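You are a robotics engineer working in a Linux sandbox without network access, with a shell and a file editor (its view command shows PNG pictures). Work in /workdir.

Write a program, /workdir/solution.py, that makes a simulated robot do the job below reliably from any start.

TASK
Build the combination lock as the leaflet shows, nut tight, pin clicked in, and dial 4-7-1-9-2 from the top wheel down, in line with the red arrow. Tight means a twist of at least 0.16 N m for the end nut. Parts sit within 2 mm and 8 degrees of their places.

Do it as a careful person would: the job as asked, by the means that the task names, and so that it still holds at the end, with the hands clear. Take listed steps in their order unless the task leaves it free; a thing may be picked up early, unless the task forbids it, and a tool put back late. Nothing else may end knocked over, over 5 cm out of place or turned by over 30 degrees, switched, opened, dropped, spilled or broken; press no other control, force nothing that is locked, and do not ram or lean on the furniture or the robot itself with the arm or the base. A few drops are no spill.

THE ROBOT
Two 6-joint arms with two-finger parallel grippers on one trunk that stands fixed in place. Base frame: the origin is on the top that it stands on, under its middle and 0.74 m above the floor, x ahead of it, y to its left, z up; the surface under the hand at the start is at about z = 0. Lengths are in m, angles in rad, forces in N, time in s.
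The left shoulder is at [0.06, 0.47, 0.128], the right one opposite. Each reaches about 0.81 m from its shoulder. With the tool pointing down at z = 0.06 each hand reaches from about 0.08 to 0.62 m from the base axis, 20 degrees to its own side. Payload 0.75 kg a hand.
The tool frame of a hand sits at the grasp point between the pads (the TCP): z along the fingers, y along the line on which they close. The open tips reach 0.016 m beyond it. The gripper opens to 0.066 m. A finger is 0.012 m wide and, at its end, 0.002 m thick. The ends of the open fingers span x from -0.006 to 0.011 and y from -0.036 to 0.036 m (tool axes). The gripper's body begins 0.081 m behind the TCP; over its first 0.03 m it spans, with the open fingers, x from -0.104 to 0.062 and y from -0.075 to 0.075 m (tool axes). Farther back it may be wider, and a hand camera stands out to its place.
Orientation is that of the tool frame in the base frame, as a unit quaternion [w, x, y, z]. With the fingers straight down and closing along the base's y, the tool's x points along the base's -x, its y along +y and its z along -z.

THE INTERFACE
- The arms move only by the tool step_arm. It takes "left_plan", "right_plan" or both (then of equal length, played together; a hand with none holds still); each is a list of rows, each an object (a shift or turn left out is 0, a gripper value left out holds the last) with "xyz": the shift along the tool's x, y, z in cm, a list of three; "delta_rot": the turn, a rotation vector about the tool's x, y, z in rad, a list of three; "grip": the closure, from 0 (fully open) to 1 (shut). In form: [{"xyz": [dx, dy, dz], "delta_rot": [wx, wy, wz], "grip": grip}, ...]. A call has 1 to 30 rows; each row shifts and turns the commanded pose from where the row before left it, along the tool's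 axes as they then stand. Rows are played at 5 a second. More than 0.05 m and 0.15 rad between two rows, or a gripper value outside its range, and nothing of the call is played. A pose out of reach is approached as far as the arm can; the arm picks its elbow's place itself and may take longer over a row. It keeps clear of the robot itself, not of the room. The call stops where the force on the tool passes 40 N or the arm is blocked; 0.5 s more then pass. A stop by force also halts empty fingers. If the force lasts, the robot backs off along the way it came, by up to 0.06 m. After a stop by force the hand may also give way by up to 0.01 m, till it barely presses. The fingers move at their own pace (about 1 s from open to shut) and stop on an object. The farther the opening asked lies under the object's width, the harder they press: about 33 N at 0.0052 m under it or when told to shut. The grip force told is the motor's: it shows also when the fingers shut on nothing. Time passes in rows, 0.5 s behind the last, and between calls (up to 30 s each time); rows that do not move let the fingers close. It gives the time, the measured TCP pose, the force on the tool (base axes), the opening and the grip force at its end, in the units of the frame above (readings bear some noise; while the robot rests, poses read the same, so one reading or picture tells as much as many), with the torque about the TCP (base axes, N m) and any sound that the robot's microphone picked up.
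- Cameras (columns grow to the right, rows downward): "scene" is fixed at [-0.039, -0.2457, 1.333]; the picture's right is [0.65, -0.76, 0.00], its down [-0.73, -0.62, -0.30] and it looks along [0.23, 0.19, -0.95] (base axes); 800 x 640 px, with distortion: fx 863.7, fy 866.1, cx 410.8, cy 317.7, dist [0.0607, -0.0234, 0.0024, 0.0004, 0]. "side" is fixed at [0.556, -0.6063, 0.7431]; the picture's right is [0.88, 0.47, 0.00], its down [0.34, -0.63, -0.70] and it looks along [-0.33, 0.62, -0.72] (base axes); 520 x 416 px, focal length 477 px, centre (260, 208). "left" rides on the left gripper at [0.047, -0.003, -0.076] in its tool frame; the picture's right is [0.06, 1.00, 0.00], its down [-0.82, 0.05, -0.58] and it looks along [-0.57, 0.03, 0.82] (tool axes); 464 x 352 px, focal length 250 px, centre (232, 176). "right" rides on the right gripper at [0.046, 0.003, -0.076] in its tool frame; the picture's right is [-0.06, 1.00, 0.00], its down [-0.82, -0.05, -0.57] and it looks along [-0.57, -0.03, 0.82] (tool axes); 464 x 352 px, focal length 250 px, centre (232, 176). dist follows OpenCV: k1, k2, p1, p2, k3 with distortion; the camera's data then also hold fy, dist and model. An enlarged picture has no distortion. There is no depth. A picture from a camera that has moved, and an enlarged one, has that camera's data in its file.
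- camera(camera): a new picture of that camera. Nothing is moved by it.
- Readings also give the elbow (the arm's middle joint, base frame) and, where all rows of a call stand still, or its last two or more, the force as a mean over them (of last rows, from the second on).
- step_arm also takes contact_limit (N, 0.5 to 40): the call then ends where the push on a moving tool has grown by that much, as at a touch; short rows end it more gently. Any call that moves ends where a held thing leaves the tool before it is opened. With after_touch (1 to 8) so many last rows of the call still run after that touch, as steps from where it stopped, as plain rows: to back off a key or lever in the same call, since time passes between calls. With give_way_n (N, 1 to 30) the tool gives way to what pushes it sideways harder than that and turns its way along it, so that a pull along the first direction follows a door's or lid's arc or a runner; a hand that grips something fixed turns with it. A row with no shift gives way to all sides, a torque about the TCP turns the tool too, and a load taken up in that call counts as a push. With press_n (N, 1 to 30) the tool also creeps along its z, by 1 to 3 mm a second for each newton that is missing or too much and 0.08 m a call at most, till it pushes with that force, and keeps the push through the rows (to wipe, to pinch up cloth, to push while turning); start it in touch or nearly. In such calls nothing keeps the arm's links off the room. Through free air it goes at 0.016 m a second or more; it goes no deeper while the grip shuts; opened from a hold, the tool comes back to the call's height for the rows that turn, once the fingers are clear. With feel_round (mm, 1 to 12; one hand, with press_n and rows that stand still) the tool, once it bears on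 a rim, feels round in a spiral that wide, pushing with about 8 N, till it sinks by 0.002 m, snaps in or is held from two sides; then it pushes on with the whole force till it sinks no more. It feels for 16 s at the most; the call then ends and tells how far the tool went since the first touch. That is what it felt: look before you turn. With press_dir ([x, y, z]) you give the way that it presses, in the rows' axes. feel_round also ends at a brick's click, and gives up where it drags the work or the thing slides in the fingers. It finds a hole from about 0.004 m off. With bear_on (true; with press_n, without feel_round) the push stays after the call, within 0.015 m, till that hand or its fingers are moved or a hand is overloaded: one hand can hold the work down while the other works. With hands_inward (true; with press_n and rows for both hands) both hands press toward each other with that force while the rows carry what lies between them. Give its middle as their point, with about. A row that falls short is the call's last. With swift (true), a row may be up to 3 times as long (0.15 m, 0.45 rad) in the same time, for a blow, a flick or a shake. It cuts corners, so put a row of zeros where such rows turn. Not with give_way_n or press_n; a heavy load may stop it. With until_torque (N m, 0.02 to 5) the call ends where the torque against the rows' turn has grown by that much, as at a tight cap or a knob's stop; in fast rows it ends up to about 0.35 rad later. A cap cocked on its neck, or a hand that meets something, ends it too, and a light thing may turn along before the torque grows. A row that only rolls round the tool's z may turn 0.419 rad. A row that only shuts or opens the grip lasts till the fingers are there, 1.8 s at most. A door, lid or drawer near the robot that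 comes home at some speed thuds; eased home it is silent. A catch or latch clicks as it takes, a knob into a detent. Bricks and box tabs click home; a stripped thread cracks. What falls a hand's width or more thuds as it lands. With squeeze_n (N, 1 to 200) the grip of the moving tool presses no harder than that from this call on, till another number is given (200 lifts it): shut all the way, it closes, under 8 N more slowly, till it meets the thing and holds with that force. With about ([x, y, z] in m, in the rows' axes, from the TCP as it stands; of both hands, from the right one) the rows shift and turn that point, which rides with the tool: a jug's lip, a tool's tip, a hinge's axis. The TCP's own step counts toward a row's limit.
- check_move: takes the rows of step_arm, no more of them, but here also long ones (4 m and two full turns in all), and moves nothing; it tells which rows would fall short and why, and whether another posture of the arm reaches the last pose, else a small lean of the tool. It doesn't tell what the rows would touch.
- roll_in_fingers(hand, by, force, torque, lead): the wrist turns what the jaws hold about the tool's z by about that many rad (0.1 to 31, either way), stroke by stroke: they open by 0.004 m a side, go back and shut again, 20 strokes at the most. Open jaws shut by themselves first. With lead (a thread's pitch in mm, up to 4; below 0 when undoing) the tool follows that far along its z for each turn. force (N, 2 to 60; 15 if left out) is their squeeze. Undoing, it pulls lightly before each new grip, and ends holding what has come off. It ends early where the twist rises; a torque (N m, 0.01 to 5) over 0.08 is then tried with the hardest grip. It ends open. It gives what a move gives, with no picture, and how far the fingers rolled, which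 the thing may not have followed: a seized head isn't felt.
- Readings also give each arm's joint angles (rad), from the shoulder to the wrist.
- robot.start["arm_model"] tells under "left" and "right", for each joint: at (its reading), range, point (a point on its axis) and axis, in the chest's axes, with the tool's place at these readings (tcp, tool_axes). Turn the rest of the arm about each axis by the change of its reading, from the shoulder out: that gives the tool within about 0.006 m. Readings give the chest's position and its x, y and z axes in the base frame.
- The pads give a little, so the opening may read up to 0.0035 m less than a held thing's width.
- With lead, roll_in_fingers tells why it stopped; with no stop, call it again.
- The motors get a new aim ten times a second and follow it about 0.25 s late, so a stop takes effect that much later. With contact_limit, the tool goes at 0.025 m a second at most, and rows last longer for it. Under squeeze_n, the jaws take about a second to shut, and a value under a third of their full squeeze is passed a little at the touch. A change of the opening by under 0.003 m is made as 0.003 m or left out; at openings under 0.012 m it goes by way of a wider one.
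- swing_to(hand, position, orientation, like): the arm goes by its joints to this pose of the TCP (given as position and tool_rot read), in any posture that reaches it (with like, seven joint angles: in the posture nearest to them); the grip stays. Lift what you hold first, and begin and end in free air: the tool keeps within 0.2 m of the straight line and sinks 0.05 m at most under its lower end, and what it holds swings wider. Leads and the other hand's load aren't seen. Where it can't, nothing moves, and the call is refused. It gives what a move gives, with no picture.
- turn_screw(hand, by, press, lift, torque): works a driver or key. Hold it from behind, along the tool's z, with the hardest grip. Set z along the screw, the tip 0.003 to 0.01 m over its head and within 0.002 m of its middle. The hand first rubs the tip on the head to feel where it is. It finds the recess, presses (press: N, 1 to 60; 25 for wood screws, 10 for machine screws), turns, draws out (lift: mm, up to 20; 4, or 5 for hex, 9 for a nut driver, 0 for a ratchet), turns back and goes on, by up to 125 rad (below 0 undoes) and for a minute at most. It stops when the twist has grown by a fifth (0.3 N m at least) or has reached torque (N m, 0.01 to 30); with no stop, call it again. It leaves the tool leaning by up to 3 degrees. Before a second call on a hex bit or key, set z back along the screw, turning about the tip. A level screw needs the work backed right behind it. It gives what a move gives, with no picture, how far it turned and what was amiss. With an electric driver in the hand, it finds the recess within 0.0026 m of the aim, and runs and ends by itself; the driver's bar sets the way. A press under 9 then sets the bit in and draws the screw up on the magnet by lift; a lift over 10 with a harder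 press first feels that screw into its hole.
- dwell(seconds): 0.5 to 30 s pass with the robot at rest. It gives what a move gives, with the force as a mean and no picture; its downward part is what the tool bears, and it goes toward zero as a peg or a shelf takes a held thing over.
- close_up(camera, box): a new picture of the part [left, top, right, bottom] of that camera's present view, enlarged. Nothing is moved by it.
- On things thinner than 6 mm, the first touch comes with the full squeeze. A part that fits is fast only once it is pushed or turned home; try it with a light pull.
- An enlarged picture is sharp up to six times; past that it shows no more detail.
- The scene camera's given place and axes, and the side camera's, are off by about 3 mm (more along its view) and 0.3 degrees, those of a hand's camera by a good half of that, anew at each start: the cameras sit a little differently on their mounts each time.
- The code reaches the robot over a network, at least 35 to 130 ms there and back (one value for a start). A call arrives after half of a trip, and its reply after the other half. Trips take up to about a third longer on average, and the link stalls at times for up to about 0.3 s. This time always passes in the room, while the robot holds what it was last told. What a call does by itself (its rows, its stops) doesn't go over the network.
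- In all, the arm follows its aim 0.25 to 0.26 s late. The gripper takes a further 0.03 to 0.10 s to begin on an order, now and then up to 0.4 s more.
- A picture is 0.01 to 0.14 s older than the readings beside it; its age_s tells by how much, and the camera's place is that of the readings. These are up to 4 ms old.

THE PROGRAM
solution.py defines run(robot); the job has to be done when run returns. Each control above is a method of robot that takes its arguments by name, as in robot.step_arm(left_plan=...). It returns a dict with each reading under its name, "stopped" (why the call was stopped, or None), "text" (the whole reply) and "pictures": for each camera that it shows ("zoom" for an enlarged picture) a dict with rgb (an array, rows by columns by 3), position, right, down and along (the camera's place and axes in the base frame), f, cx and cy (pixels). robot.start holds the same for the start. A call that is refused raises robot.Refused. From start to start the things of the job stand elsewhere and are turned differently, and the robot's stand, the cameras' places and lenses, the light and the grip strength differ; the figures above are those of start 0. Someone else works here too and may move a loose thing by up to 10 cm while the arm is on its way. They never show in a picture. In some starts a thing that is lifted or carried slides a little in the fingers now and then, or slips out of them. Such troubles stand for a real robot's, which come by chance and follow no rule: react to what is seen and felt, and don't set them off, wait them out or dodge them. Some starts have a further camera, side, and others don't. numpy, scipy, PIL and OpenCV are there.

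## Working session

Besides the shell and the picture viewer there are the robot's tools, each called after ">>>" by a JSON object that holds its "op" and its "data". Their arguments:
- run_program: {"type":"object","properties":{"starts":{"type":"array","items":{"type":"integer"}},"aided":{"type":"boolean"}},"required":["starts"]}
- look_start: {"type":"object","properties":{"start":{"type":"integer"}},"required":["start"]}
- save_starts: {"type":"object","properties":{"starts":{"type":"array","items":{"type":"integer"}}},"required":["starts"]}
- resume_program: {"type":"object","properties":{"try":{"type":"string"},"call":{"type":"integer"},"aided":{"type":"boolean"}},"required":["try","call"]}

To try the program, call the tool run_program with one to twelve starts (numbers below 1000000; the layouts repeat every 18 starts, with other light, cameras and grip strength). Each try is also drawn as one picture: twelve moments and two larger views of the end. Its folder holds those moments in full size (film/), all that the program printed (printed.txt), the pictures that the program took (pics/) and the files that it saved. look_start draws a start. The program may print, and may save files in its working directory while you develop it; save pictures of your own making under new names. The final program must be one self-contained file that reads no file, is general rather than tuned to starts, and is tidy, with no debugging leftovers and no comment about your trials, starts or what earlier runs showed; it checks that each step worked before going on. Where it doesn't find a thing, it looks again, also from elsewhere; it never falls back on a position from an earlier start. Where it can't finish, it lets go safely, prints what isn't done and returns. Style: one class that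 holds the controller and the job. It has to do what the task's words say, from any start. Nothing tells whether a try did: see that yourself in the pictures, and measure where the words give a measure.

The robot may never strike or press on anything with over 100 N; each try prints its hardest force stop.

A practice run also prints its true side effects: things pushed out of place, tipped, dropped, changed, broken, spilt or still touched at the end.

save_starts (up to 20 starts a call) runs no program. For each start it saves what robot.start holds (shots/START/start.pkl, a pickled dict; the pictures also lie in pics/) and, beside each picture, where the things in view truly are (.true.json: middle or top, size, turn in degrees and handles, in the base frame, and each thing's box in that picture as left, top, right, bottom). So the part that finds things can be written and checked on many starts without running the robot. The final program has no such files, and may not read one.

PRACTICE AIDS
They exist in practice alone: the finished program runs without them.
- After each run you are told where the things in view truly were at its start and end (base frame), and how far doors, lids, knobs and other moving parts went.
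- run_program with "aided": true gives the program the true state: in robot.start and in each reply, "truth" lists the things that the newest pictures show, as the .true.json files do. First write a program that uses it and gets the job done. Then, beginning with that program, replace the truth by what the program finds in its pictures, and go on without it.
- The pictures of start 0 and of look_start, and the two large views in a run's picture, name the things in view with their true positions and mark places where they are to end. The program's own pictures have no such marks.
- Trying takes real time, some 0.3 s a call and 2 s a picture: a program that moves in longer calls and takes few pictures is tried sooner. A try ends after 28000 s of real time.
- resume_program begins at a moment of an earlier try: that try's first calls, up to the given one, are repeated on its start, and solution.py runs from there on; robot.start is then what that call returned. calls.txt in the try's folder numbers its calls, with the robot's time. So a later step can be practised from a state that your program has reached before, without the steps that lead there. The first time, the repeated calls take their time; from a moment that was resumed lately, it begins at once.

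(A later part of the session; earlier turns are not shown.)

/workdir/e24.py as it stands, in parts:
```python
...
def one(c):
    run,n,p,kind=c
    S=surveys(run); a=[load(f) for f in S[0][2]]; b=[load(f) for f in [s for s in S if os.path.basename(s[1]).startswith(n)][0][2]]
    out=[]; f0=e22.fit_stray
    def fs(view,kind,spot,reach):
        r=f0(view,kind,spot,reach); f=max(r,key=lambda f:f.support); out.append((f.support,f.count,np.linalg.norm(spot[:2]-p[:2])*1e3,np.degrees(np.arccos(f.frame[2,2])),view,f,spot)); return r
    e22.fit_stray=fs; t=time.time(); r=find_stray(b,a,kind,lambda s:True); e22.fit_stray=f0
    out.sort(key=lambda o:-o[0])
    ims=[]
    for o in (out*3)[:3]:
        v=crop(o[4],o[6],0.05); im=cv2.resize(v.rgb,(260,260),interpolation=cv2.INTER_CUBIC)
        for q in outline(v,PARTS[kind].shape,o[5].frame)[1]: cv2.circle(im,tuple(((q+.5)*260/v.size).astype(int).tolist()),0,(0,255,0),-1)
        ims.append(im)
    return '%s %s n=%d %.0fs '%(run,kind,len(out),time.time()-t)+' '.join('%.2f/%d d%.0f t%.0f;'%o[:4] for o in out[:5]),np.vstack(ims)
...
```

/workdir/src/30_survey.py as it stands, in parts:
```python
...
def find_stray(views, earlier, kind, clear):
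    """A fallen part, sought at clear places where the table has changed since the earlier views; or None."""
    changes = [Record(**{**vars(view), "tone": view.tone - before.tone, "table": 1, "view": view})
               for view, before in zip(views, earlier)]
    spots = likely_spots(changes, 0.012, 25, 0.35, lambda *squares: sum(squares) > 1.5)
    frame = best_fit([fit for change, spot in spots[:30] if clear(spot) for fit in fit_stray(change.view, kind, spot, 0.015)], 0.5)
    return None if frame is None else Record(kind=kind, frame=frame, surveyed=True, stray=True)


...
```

View /workdir/v/m.png

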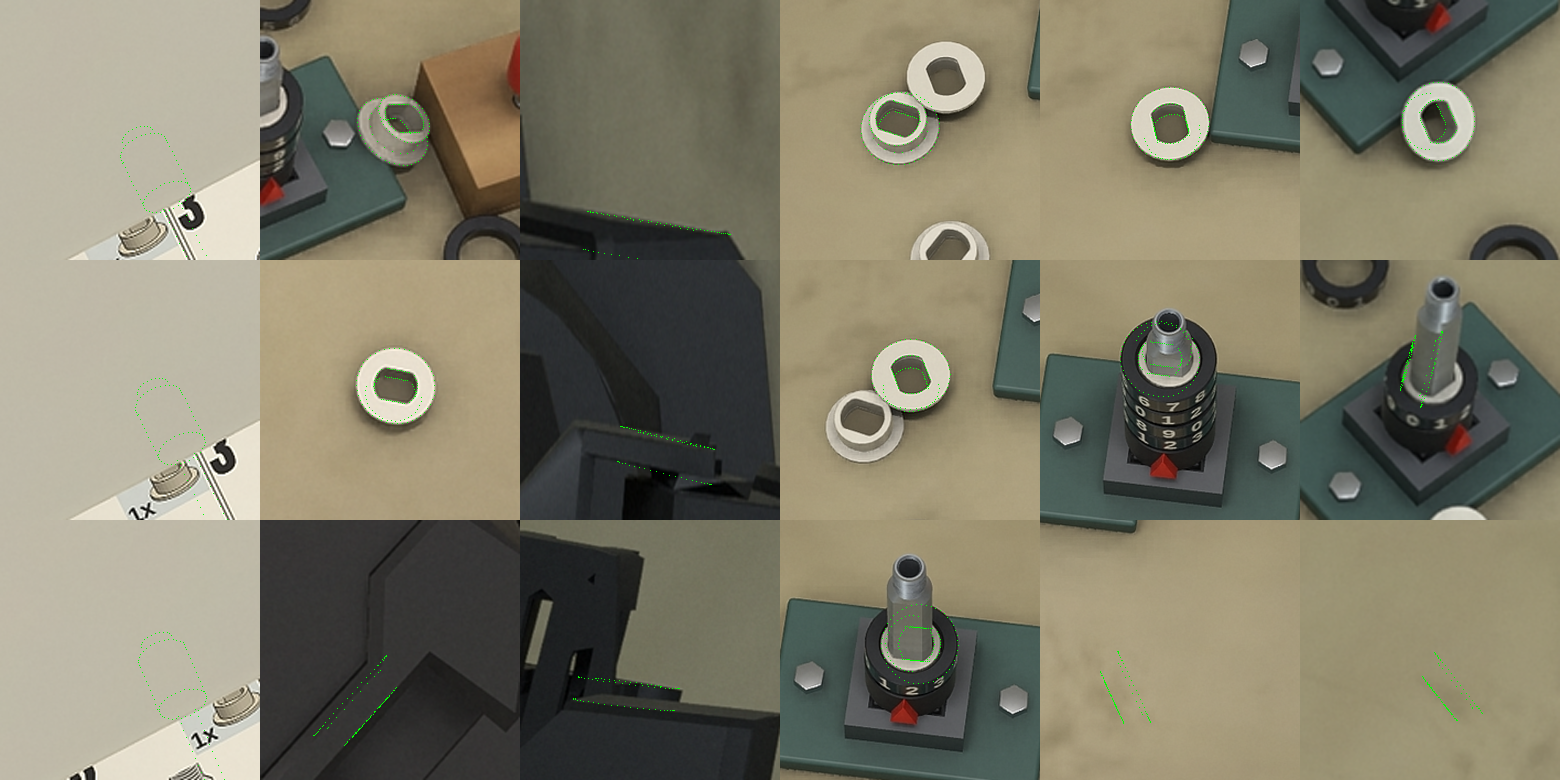

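```bash
cd /workdir && cat > ed.py <<'EOF'
def edit(p, pairs):
    s=open(p).read()
    for a,b in pairs:
        assert s.count(a)==1,(s.count(a),a)
        s=s.replace(a,b)
    open(p,'w').write(s)
EOF
python3 - <<'EOF'
from ed import edit
edit('src/30_survey.py',[('''    changes = [Record(**{**vars(view), "tone": view.tone - before.tone, "table": 1, "view": view})
               for view, before in zip(views, earlier)]
''','''    changes = []
    for view, before in zip(views, earlier):
        gain = np.median(view.tone / before.tone, (0, 1)).astype(np.float32)
        changes.append(Record(**{**vars(view), "tone": view.tone - gain * before.tone, "table": 1, "view": view}))
''')])
edit('e24.py',[("lambda s:True","lambda s:abs(s[1])<0.39")])
EOF
python3 e24.py
```

```text
032_start200 pin n=16 2s 0.65/111 d18 t88; 0.39/111 d188 t94; 0.37/116 d213 t100; 0.18/111 d82 t88; 0.16/115 d45 t77;
032_start202 hub n=12 11s 0.96/151 d2 t25; 0.82/141 d173 t180; 0.70/139 d55 t98; 0.64/141 d66 t146; 0.45/124 d166 t123;
032_start204 wheel n=6 1s 0.97/66 d642 t92; 0.68/74 d103 t72; 0.67/119 d8 t54; 0.04/75 d215 t92; 0.03/92 d414 t73;
032_start205 hub n=7 7s 0.87/169 d27 t0; 0.78/139 d5 t173; 0.53/152 d93 t153; 0.00/136 d178 t60; 0.00/138 d209 t79;
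032_start205 hub n=11 11s 0.88/148 d5 t179; 0.60/141 d82 t135; 0.01/136 d166 t60; 0.01/138 d144 t59; 0.00/139 d329 t79;
032_start206 hub n=5 5s 0.89/140 d1 t148; 0.66/135 d70 t84; 0.11/135 d128 t105; 0.05/183 d82 t119; 0.00/169 d95 t1;
```

View /workdir/v/m.png

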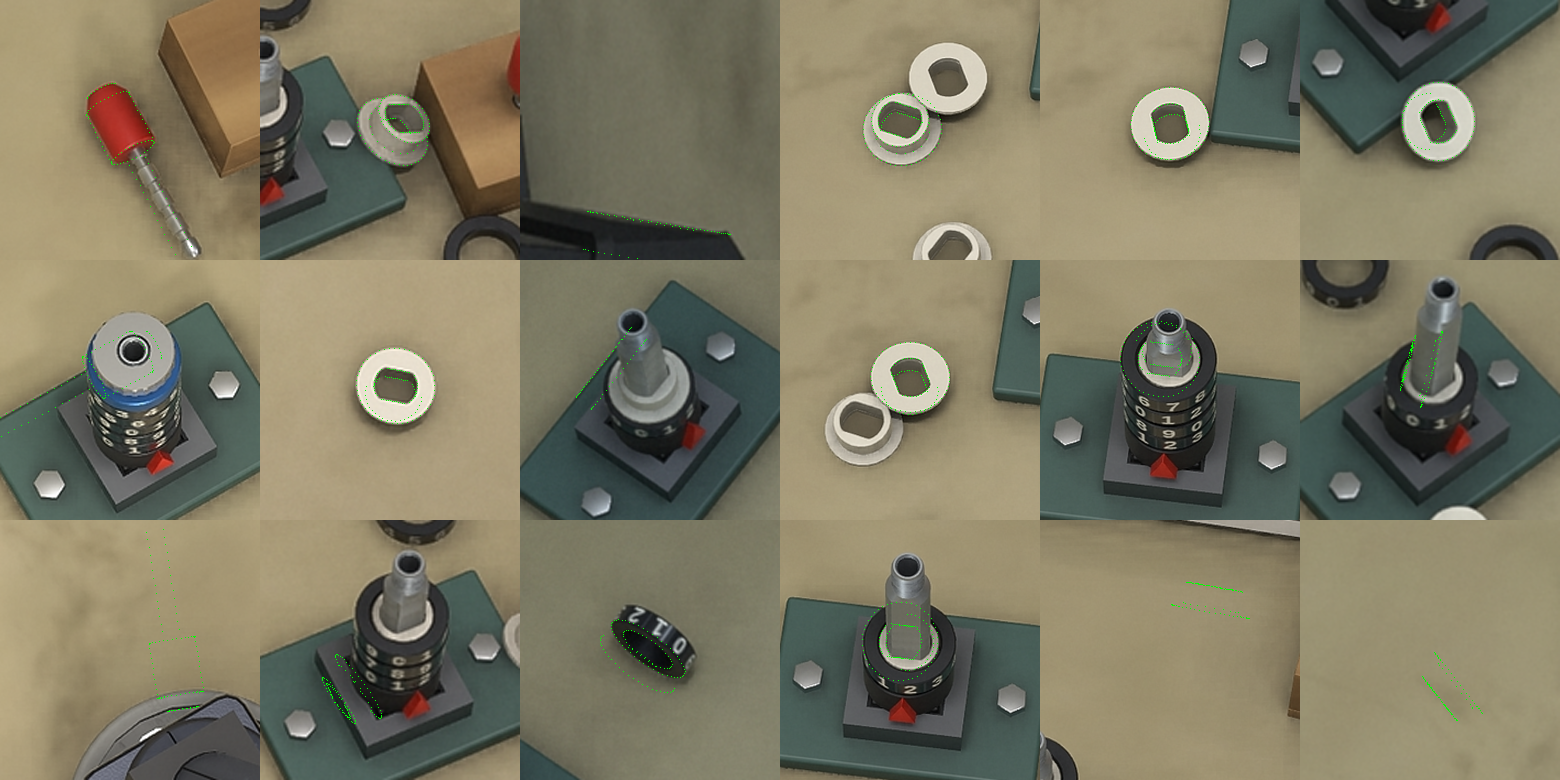

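```bash
cd /workdir && ls && wc -l src/*.py src_backup5/*.py && cat build.sh && diff -rq src src_backup5
```

```text
R.pkl
an1.py
an2.py
base.py
build.sh
cal1.py
cal2.py
cal3.py
cal4.py
cal5.py
cal6.py
dbg.py
dev_common.py
e10.py
e11.py
e12.py
e13.py
e14.py
e15.py
e16.py
e17.py
e18.py
e19.py
e2.py
e20.py
e21.py
e22.py
e23.py
e24.py
e3.py
e4.py
e5.py
e6.py
e7.py
e8.py
e9.py
ed.py
mont.py
pics
plot.py
pnp0.py
runs
shots
solution.py
src
src_backup1
src_backup2
src_backup3
src_backup4
src_backup5
start0
sum.sh
sv.py
t1.py
t2.py
t3.py
t4.py
t5.py
t6.py
t7.py
t8.py
t8_base.py
t9.py
t9_run.py
v
vis.py
x1.py
x2.py
x3.py
x4.py
x5.py
x_common.py
xs.py
   261 src/10_vis.py
   246 src/20_things.py
   201 src/30_survey.py
    71 src/35_digits.py
  1085 src/40_class.py
   261 src_backup5/10_vis.py
   227 src_backup5/20_things.py
   176 src_backup5/30_survey.py
    71 src_backup5/35_digits.py
  1085 src_backup5/40_class.py
  3684 total
#!/bin/bash
# build.sh [test.py]: joins the sources; with an argument, the development tail is added
cd /workdir
if [ -n "$1" ]; then cat src/*.py dev_common.py "$@" > solution.py; else cat src/*.py > solution.py; fi
python3 -c "import ast;ast.parse(open('solution.py').read())"
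Files src/20_things.py and src_backup5/20_things.py differ
Files src/30_survey.py and src_backup5/30_survey.py differ
```

```bash
cd /workdir && cat src_backup5/10_vis.py src_backup5/20_things.py
```

```text
import itertools
from types import SimpleNamespace as Record

import cv2
import numpy as np
from scipy.spatial.transform import Rotation

MM = 1e-3
X_AXIS, Y_AXIS, Z_AXIS = np.eye(3)


# ---------------------------------------------------------------- poses (4 x 4 matrices)

def turn(vector):
    return cv2.Rodrigues(np.asarray(vector, float))[0]


def turn_vector(matrix):
    return Rotation.from_matrix(matrix).as_rotvec()


def pose(position=(0, 0, 0), axes=None):
    result = np.eye(4)
    result[:3, 3] = position
    if axes is not None:
        result[:3, :3] = axes
    return result


def upright(position, yaw=0.0):
    return pose(position, turn([0, 0, yaw]))


def invert(frame):
    return pose(-frame[:3, :3].T @ frame[:3, 3], frame[:3, :3].T)


def carry(frame, points):
    return np.asarray(points) @ frame[:3, :3].T + frame[:3, 3]


def nudge(frame, step):
    """Shifts a frame and turns it about its own origin, both along the parent's axes."""
    return pose(frame[:3, 3] + step[:3], turn(step[3:]) @ frame[:3, :3])


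def offset(goal, frame):
    """The nudge that takes frame to goal."""
    return np.r_[goal[:3, 3] - frame[:3, 3], turn_vector(goal[:3, :3] @ frame[:3, :3].T)]


def yaw_of(frame):
    return np.arctan2(frame[1, 0] - frame[0, 1], frame[0, 0] + frame[1, 1])


def wrap(angle, period=2 * np.pi):
    return (angle + period / 2) % period - period / 2


def unit(vectors):
    return vectors / (np.linalg.norm(vectors, axis=-1, keepdims=True) + 1e-12)


# ---------------------------------------------------------------- pictures

def make_view(picture):
    axes = np.array([picture["right"], picture["down"], picture["along"]], float).T
    rgb = np.asarray(picture["rgb"])
    return Record(rgb=rgb, frame=pose(picture["position"], Rotation.from_matrix(axes).as_matrix()),
                  focal=np.array([picture["f"], picture.get("fy", picture["f"])], float),
                  centre=np.array([picture["cx"], picture["cy"]], float) - 0.5,
                  dist=picture.get("dist"), size=np.array(rgb.shape[1::-1]),
                  tone=cv2.GaussianBlur(np.sqrt(rgb.astype(np.float32) + 4), (0, 0), 0.8),
                  free=np.ones(rgb.shape[:2], np.uint8))


def project(view, points):
    local = (np.asarray(points) - view.frame[:3, 3]) @ view.frame[:3, :3]
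    xy = local[..., :2] / np.maximum(local[..., 2:], 1e-3)
    if view.dist is not None:
        k1, k2, p1, p2, k3 = view.dist
        x, y = xy[..., 0], xy[..., 1]
        rr = np.minimum(x * x + y * y, 1.0)
        gain = 1 + rr * (k1 + rr * (k2 + rr * k3))
        xy = np.stack([x * gain + 2 * p1 * x * y + p2 * (rr + 2 * x * x),
                       y * gain + p1 * (rr + 2 * y * y) + 2 * p2 * x * y], -1)
    return xy * view.focal + view.centre


def sample(image, pixels):
    grid = np.asarray(pixels, np.float32)
    flat = grid.reshape(len(grid), -1, 2)
    values = cv2.remap(image, flat, None, cv2.INTER_LINEAR, borderMode=cv2.BORDER_REPLICATE)
    return values.reshape(grid.shape[:-1] + image.shape[2:])


def in_sight(view, pixels, margin=2):
    inside = np.all((pixels > margin) & (pixels < view.size - 1 - margin), axis=-1)
    cells = np.clip(np.round(pixels).astype(int), 0, view.size - 1)
    return inside & (view.free[cells[..., 1], cells[..., 0]] > 0)


# ---------------------------------------------------------------- edge models
# A shape has curves (rows of point and tangent) and solids that hide them; sizes are given in mm.

def circle(radius, z, count=48, start=0.0, end=2 * np.pi):
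    angle = start + (np.arange(count) + 0.5) * (end - start) / count
    c, s, zero = np.cos(angle), np.sin(angle), np.zeros(count)
    return np.c_[radius * c * MM, radius * s * MM, zero + z * MM, -s, c, zero]


def line(a, b, count=10):
    a, b = np.array(a, float), np.array(b, float)
    share = (np.arange(count)[:, None] + 0.5) / count
    return np.c_[(a + (b - a) * share) * MM, np.tile(unit(b - a), (count, 1))]


def rectangle(half_x, half_y, z, count=10):
    corners = [(half_x, half_y, z), (-half_x, half_y, z), (-half_x, -half_y, z), (half_x, -half_y, z)]
    return np.vstack([line(corners[i - 1], corners[i], count) for i in range(4)])


def double_d(radius, half_flat, z, count=14):
    """Outline of a round with flats that face +x and -x."""
    y, angle = np.sqrt(radius ** 2 - half_flat ** 2) - 0.7, np.arccos(half_flat / radius) + 0.1
    return np.vstack([line((half_flat, -y, z), (half_flat, y, z), count),
                      line((-half_flat, -y, z), (-half_flat, y, z), count),
                      circle(radius, z, count, angle, np.pi - angle),
                      circle(radius, z, count, -angle, angle - np.pi)])


def flanks(eye, radius, z0, z1, count=6):
    """The two outline edges of an upright cylinder seen from eye."""
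    bearing, distance = np.arctan2(eye[1], eye[0]), np.hypot(eye[0], eye[1]) / MM
    if distance < 1.3 * radius:
        return np.zeros((0, 6))
    half = np.arccos(radius / distance)
    spots = [(radius * np.cos(a), radius * np.sin(a)) for a in (bearing - half, bearing + half)]
    return np.vstack([line((*xy, z0), (*xy, z1), count) for xy in spots])


def tube(inner, outer, z0, z1):
    def holds(x, y, z):
        rr = x * x + y * y
        return (rr >= inner ** 2) & (rr < outer ** 2) & (z > z0) & (z < z1)
    return holds


def block(half_x, half_y, z0, z1):
    return lambda x, y, z: (abs(x) < half_x) & (abs(y) < half_y) & (z > z0) & (z < z1)


RAY_STEPS = np.r_[np.geomspace(0.5, 12, 14), np.arange(15, 125, 4)]


def unhidden(curves, solids, eye):
    rays = curves[:, None, :3] / MM + unit(eye - curves[:, :3])[:, None] * RAY_STEPS[:, None]
    hidden = np.zeros(len(curves), bool)
    for solid in solids:
        hidden |= solid(rays[..., 0], rays[..., 1], rays[..., 2]).any(1)
    return ~hidden


def outline(view, shape, frame):
    """A shape's visible edge points: where they lie on it, their pixels and their normals."""
    eye = carry(invert(frame), view.frame[:3, 3])
    curves, solids = shape(eye)
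    curves = curves[unhidden(curves, solids, eye)]
    pixels = project(view, carry(frame, curves[:, :3]))
    along = unit(project(view, carry(frame, curves[:, :3] + 1e-4 * curves[:, 3:])) - pixels)
    return curves[:, :3], pixels, along[:, ::-1] * [1, -1]


def find_edges(view, pixels, normals, width):
    """The nearest strong edge along each normal: its offset in pixels and its strength."""
    steps = np.arange(-width - 1, width + 1.01, 0.5)
    grid = (pixels[:, None, None] + normals[:, None, None] * steps[:, None, None]
            + (normals[:, ::-1] * [1, -1])[:, None, None] * np.array([-1.5, 0, 1.5])[:, None])
    profile = sample(view.tone, grid).mean(2)
    slope = np.linalg.norm(profile[:, 2:] - profile[:, :-2], axis=2)
    before, here, after = slope[:, :-2], slope[:, 1:-1], slope[:, 2:]
    peaks = np.where((here >= before) & (here > after), here, 0)
    best = np.argmax(np.sqrt(peaks) * np.exp(-0.5 * (steps[2:-2] / width) ** 2), 1)
    rows = np.arange(len(pixels))
    a, b, c = before[rows, best], here[rows, best], after[rows, best]
    shift = np.clip(0.5 * (a - c) / np.minimum(a - 2 * b + c, -1e-6), -0.5, 0.5)
    return steps[2:-2][best] + 0.5 * shift, peaks[rows, best]


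def pixel_jacobian(view, points, origin, normals):
    """Change of each edge's offset, in pixels, with a nudge about origin."""
    local = (points - view.frame[:3, 3]) @ view.frame[:3, :3]
    scaled = normals * view.focal / local[:, 2:]
    pull = np.c_[scaled, -np.sum(scaled * local[:, :2], 1) / local[:, 2]] @ view.frame[:3, :3].T
    return np.c_[pull, np.cross(points - origin, pull)]


def fit_shape(views, shape, start, spread, prior=None, widths=(7, 5, 4, 3, 2.5, 2, 2)):
    """Fits a shape's pose to the edges in views; spread is the prior's deviation or covariance."""
    prior = start if prior is None else prior
    spread = np.asarray(spread, float)
    stiffness = np.diag(spread ** -2) if spread.ndim == 1 else np.linalg.inv(spread)
    frame = start
    for width in widths:
        rows, misses, weights = [np.zeros((0, 6))], [[]], [[]]
        for view in views:
            points, pixels, normals = outline(view, shape, frame)
            seen = in_sight(view, pixels)
            if seen.any():
                miss, strength = find_edges(view, pixels[seen], normals[seen], width)
                rows.append(pixel_jacobian(view, carry(frame, points[seen]), frame[:3, 3], normals[seen]))
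                misses.append(miss)
                weights.append(np.clip((strength - 0.1) / 0.3, 0, 1))
        rows, misses, weights = np.vstack(rows), np.concatenate(misses), np.concatenate(weights)
        step, pull = np.zeros(6), offset(prior, frame)
        for _ in range(4):
            trust = weights / (1 + ((misses - rows @ step) / (0.3 * width)) ** 2) ** 2
            information = rows.T @ (rows * trust[:, None]) + stiffness
            step = np.linalg.solve(information, rows.T @ (trust * misses) + stiffness @ pull)
        frame = nudge(frame, step)
    agree = weights * (abs(misses - rows @ step) < 1.2)
    return Record(frame=frame, covariance=np.linalg.inv(information), count=len(misses),
                  support=agree.sum() / max(len(misses), 20))


def edge_field(view, shrink):
    """Edge strength across each of twelve directions, in a picture made smaller by shrink."""
    small = cv2.resize(view.tone, None, fx=1 / shrink, fy=1 / shrink, interpolation=cv2.INTER_AREA)
    free = cv2.resize(view.free, small.shape[1::-1], interpolation=cv2.INTER_NEAREST)
    gx, gy = (cv2.Sobel(small, cv2.CV_32F, *order, scale=1 / 8) for order in ((1, 0), (0, 1)))
    xx, xy, yy = (gx * gx).sum(2), (gx * gy).sum(2), (gy * gy).sum(2)
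    strength = np.sqrt(xx + yy)
    direction = np.arctan2(2 * xy, xx - yy)
    level = strength ** 2 / (strength ** 2 + 0.25 ** 2) * free
    return [cv2.GaussianBlur(level * (np.exp(5 * (np.cos(direction - np.pi * k / 6) - 1)) - 0.18),
                             (0, 0), 0.8).astype(np.float32) for k in range(12)]


def search_shape(view, shape, frames, reach, shrink=2):
    """Slides each candidate pose across the picture by up to reach (m); returns the best and its score."""
    field = edge_field(view, shrink)
    depth = carry(invert(view.frame), frames[0][:3, 3])[2]
    span = int(np.clip(reach / depth * view.focal[0] / shrink, 2, 120))
    padded = [np.pad(layer, 2 * span + 1) for layer in field]
    best_score, best = -1.0, frames[0]
    for frame in frames:
        _, pixels, normals = outline(view, shape, frame)
        cells = np.round((pixels + 0.5) / shrink - 0.5).astype(int) + span + 1
        layers = np.round(np.arctan2(normals[:, 1], normals[:, 0]) / (np.pi / 12)).astype(int) % 12
        usable = np.all((cells >= 0) & (cells < np.array(padded[0].shape[::-1]) - 2 * span), 1)
        total = np.zeros((2 * span + 1,) * 2, np.float32)
        for (x, y), layer in zip(cells[usable], layers[usable]):
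            total += padded[layer][y:y + 2 * span + 1, x:x + 2 * span + 1]
        y, x = np.unravel_index(total.argmax(), total.shape)
        score = total[y, x] / max(len(cells), 1)
        if score > best_score:
            local = carry(invert(view.frame), frame[:3, 3])
            shift = np.r_[(np.array([x, y]) - span) * shrink / view.focal * local[2], 0]
            swing = view.frame[:3, :3] @ np.cross(unit(local), unit(local + shift))
            best_score, best = score, nudge(frame, np.r_[view.frame[:3, :3] @ shift, swing])
    return best, best_score


# ---------------------------------------------------------------- the things (sizes in mm)

FIRST_SEAT, STACK_PITCH, PIN_REST = 42.0, 11.0, 6.0
FLATS_TOP, THREAD_TOP, SPINDLE_TOP, THREAD_PITCH = 100.0, 111.0, 115.0, 1.5
STACK = ["hub", "wheel"] * 5 + ["collar", "nut", "pin"]
SEATS = [FIRST_SEAT + STACK_PITCH * (k // 2) + 2 * (k % 2) for k in range(11)] + [105.0, 67.5]
KEYED = {"hub": np.pi, "wheel": 2 * np.pi}  # parts whose turn matters, and after what turn they are alike again
ARROW = [(-20.4, -5.2, 26.1), (-20.4, 0, 40.6), (-20.4, 5.2, 26.1)]


def ring_shape(outer, top, foot, bore, bore_top):
    curves = np.vstack([circle(outer, top), circle(foot, 0.4),
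                        circle(bore, bore_top, 36), circle(bore, 0.4, 36)])
    return lambda eye: (curves, [tube(bore + 0.2, outer - 0.2, 0.3, top - 0.3)])


def hub_shape(eye):
    def body(x, y, z):
        solid = tube(0, 10.6, 0.6, 10.6)(x, y, z) | tube(0, 14.6, 0.6, 1.3)(x, y, z)
        return solid & ((abs(x) > 6.6) | (x * x + y * y > 8.6 ** 2))
    return np.vstack([circle(15, 1.4), circle(10.8, 3.0, 20), circle(10.8, 10.8, 40),
                      double_d(8.28, 6.29, 10.9, 12), double_d(8.28, 6.29, 0.55, 12)]), [body]


def pin_shape(eye):
    curves = [circle(6, 75, 24), circle(9, 69.5, 32), circle(9, 48.3, 32),
              flanks(eye, 9, 49, 69, 10), flanks(eye, 3.3, 4, 46, 14)]
    return np.vstack(curves), [tube(0, 8.7, 48.3, 69.5), tube(0, 6, 69, 74.8)]


def threaded(shape, height):
    """A ring's shape where the spindle, with the ring at height on it, hides some of it."""
    spindle = [tube(0, 5.9, -height, SPINDLE_TOP - height), tube(0, 8, -height, 98 - height)]
    return lambda eye: (shape(eye)[0], shape(eye)[1] + spindle)


def plate_outline(eye, half_x=34, half_y=52, top=10.6, rounding=3.2):
    """The outline of a plate with rounded edges."""
    edges = []
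    for normal, half, along, length in ((X_AXIS, half_x, Y_AXIS, half_y), (Y_AXIS, half_y, X_AXIS, half_x)):
        for out in (normal, -normal):
            near = eye @ out / MM > half
            core = out * (half - rounding) + Z_AXIS * (rounding - 1.2 if near else top - rounding)
            ray = eye / MM - core
            rim = core + rounding * unit(out * ray[2] - Z_AXIS * (ray @ out))
            edges.append(line(rim - along * (length - 4), rim + along * (length - 4), 16))
    return np.vstack(edges)


def lock_shape(count):
    """The lock on its plate with the first count parts on it; the arrow faces -x."""
    wheels_top = FIRST_SEAT + STACK_PITCH * min(count // 2, 5) + 8 * (count > 10)
    stack_top = max(wheels_top, FIRST_SEAT + STACK_PITCH * min((count + 1) // 2, 5))

    def shape(eye):
        curves = [plate_outline(eye), rectangle(22.4, 22.4, 22.6), flanks(eye, 17, 26, wheels_top, 8)]
        curves += [line(ARROW[k - 1], ARROW[k], 6) for k in range(3)]
        solids = [block(22.1, 22.1, 0, 22.5), tube(0, 16.5, 0, wheels_top - 0.5), tube(0, 10.5, 0, stack_top),
                  lambda x, y, z: tube(0, 7.7, 0, 97.6)(x, y, z) & (abs(x) < 5.8), tube(0, 5.5, 0, 112.6)]
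        if count == 0:
            curves += [circle(16.75, 42, 32), double_d(8, 6.08, 42, 6)]
        if count < 9:
            curves += [flanks(eye, 8, stack_top + 4, 95, 12), double_d(8, 6.08, 97.75, 6)]
        if count < 12:
            curves += [flanks(eye, 5.82, 106, 112, 4), circle(5.83, 112.8, 24), circle(3.6, 113.8, 24)]
        else:
            solids += [tube(0, 14.5, 0, 114.5), tube(0, 8.7, 0, 142 if count > 12 else 0)]
        return np.vstack(curves), solids
    return shape


# width: where the fingers take it; tips: height of the fingertips over its underside;
# opening: for the grasp; leans: of the hand that mounts it
RING_LEANS = (0.0, -0.17, -0.35)
PARTS = {
    "hub": Record(shape=hub_shape, radius=15, height=11, width=21.6, tips=2.6, opening=28, leans=RING_LEANS),
    "wheel": Record(shape=ring_shape(17, 7.7, 17.08, 11.25, 7.35), radius=17, height=8.5, width=34, tips=1.2,
                    opening=46, leans=RING_LEANS),
    "collar": Record(shape=ring_shape(17, 7.65, 17, 8.26, 7.33), radius=17, height=8, width=34, tips=1.2,
                     opening=46, leans=RING_LEANS),
    "nut": Record(shape=ring_shape(14.5, 10, 14.8, 5.97, 10), radius=15, height=10, width=30, tips=2.0,
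                  opening=42, leans=(0.0,)),
    "pin": Record(shape=pin_shape, radius=9, height=75, width=18, tips=56, opening=34,
                  leans=RING_LEANS + (-0.55, -0.75))}


# ---------------------------------------------------------------- the hand (tool axes, mm)

FULL_OPENING, TIP, PAD_X = 66.0, 15.5, 2.0
FINGERTIPS = pose([0, 0, TIP * MM])
DOWN = np.diag([-1.0, 1.0, -1.0])
FINGER_SECTIONS = [(-5, 9, 2, 16), (-8, 12, 6, 6), (-14, 15, 12, -14), (-22, 21, 20, -41), (-31, 31, 28, -60)]
HAND_BOXES = [(-35, 32, -76, 76, -102, -78), (32, 63, -12, 12, -102, -74), (-113, -35, -26, 26, -141, -100),
              (-35, 35, -35, 35, -230, -102)]


def fingers_shape(gap):
    curves = []
    for side in (1, -1):
        def at(x, out, z):
            return x, side * (gap / 2 + out), z
        curves += [line(at(7.2, 0, 15.4), at(-2.8, 0, 15.4), 8), line(at(-3.8, 0, 15.4), at(-14.7, 3.4, -25.6), 16),
                   line(at(8.2, 0.5, 15.4), at(15.4, 11.9, -15.6), 16)]
    return lambda eye: (np.vstack(curves), [])


def finger_corners(gap, side):
    return MM * np.array([(x, side * (gap / 2 + y), z) for x0, x1, thickness, z in FINGER_SECTIONS
                          for x in (x0, x1) for y in (0, thickness)])


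def hand_boxes(gap):
    """The hand as boxes: rows of middle and half size (m)."""
    boxes, ends = list(HAND_BOXES), [section[3] for section in FINGER_SECTIONS[:-1]] + [-78]
    for (x0, x1, thickness, _), near, far in zip(FINGER_SECTIONS[1:], ends, ends[1:]):
        boxes += [(x0, x1, gap / 2, gap / 2 + thickness, far, near),
                  (x0, x1, -gap / 2 - thickness, -gap / 2, far, near)]
    bounds = MM * np.array(boxes, float).reshape(-1, 3, 2)
    return bounds.mean(2), (bounds[..., 1] - bounds[..., 0]) / 2


def clearance(tool, boxes, balls):
    """Least distance between the hand's boxes and balls (rows of middle and radius)."""
    local = carry(invert(tool), balls[:, :3])
    beyond = np.maximum(abs(local[:, None] - boxes[0]) - boxes[1], 0)
    return np.min(np.linalg.norm(beyond, axis=2) - balls[:, 3:])


def hide(view, points, margin=4):
    """Marks the picture within the hull of points as not to be used."""
    hull = cv2.convexHull(np.clip(project(view, points), -2e4, 2e4).astype(np.int32))
    cv2.fillConvexPoly(view.free, hull, 0)
    cv2.polylines(view.free, [hull], True, 0, 2 * margin)


def tool_pose(point, yaw, lean, pad_x=PAD_X):
    """The tool with the middle between its fingertips at point; it leans about its y axis."""
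    axes = turn([0, 0, yaw]) @ DOWN @ turn([0, lean, 0])
    return pose(point - axes @ np.array([pad_x, 0, TIP]) * MM, axes)


# ---------------------------------------------------------------- the arm
# Its errors: six joint offsets, three sags, a shift of its base, and a nudge of its camera.

ERROR_SPREAD = np.array([0.04] * 6 + [0.02] * 3 + [0.009, 0.009, 0.004] + [0.002] * 3 + [0.004] * 3)


def make_chain(model, chest):
    used = [k for k, (low, high) in enumerate(model["range"]) if high > low]
    points = np.array(model["point"])[used] + chest
    tool = pose(np.array(model["tcp"]) + chest, Rotation.from_matrix(np.array(model["tool_axes"]).T).as_matrix())
    return Record(used=used, home=np.array(model["at"])[used], limits=np.array(model["range"])[used],
                  points=points, axes=unit(np.array(model["axis"])[used]), tool=tool, shoulder=points[1],
                  wrist=carry(invert(tool), points[4]),
                  reach=np.linalg.norm(points[2] - points[1]) + np.linalg.norm(points[4] - points[2]))


def forward(chain, joints, errors=None):
    """The tool's pose and its Jacobian; with errors, where the tool truly is at these readings."""
    axes, shift = np.eye(3), np.zeros(3)
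    if errors is not None:
        levers = forward(chain, joints)[1][2] * [0, 1, 1, 0, 1, 0]
        joints = joints + errors[:6] + levers * np.r_[0, errors[6:8], 0, errors[8], 0]
        shift = errors[9:12]
    points, directions = np.zeros((6, 3)), np.zeros((6, 3))
    for k in range(6):
        points[k], directions[k] = axes @ chain.points[k] + shift, axes @ chain.axes[k]
        axes = axes @ turn(chain.axes[k] * (joints[k] - chain.home[k]))
        shift = points[k] - axes @ chain.points[k]
    frame = pose(shift, axes) @ chain.tool
    return frame, np.vstack([np.cross(directions, frame[:3, 3] - points).T, directions.T])


def inverse(chain, goal, joints, errors=None):
    """Joint readings near the given ones that put the tool at goal, or None."""
    joints = np.array(joints, float)
    for _ in range(40):
        frame, jacobian = forward(chain, joints, errors)
        miss = offset(goal, frame)
        if abs(miss).max() < 1e-5:
            return joints
        step = np.linalg.solve(jacobian.T @ jacobian + 1e-6 * np.eye(6), jacobian.T @ miss)
        joints += step * min(1, 0.4 / abs(step).max())
    return None


def bearing(chain, point):
    return np.arctan2(point[1] - chain.shoulder[1], point[0] - chain.shoulder[0])


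def stretch(chain, tool):
    """How much of its full length the arm needs for this pose."""
    return np.linalg.norm(carry(tool, chain.wrist) - chain.shoulder) / chain.reach


def posture(chain, goal, errors=None):
    """The joints for goal with the elbow up and the wrist unflipped, or None."""
    swing = wrap(bearing(chain, carry(goal, chain.wrist)) - bearing(chain, chain.points[4]))
    seed = np.r_[chain.home[0] + swing * chain.axes[0, 2], 0, 1.3, 0, 1.7, 0]
    local = invert(forward(chain, seed)[0]) @ goal
    seed[5] += yaw_of(local) * np.sign(chain.axes[5] @ chain.tool[:3, 2])
    joints = inverse(chain, goal, seed, errors)
    if joints is None:
        return None
    joints[5] = wrap(joints[5])
    inside = np.all(joints > chain.limits[:, 0] + 0.12) and np.all(joints < chain.limits[:, 1] - 0.12)
    return joints if inside and abs(joints[3]) < 1.3 else None


def plan_rows(start, frames):
    rows = []
    for before, frame in zip([start] + frames, frames):
        local = invert(before) @ frame
        rows.append({"xyz": (100 * local[:3, 3]).tolist(), "delta_rot": turn_vector(local[:3, :3]).tolist()})
    return rows


def straight(start, step, pace):
    """Poses from start along a nudge, at most pace (m) apart."""
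    count = int(max(1, np.ceil(np.linalg.norm(step[:3]) / pace), np.ceil(np.linalg.norm(step[3:]) / 0.12)))
    return [nudge(start, step * (k + 1) / count) for k in range(count)]


def lift(frame, height):
    return nudge(frame, np.r_[0, 0, height, 0, 0, 0])
```

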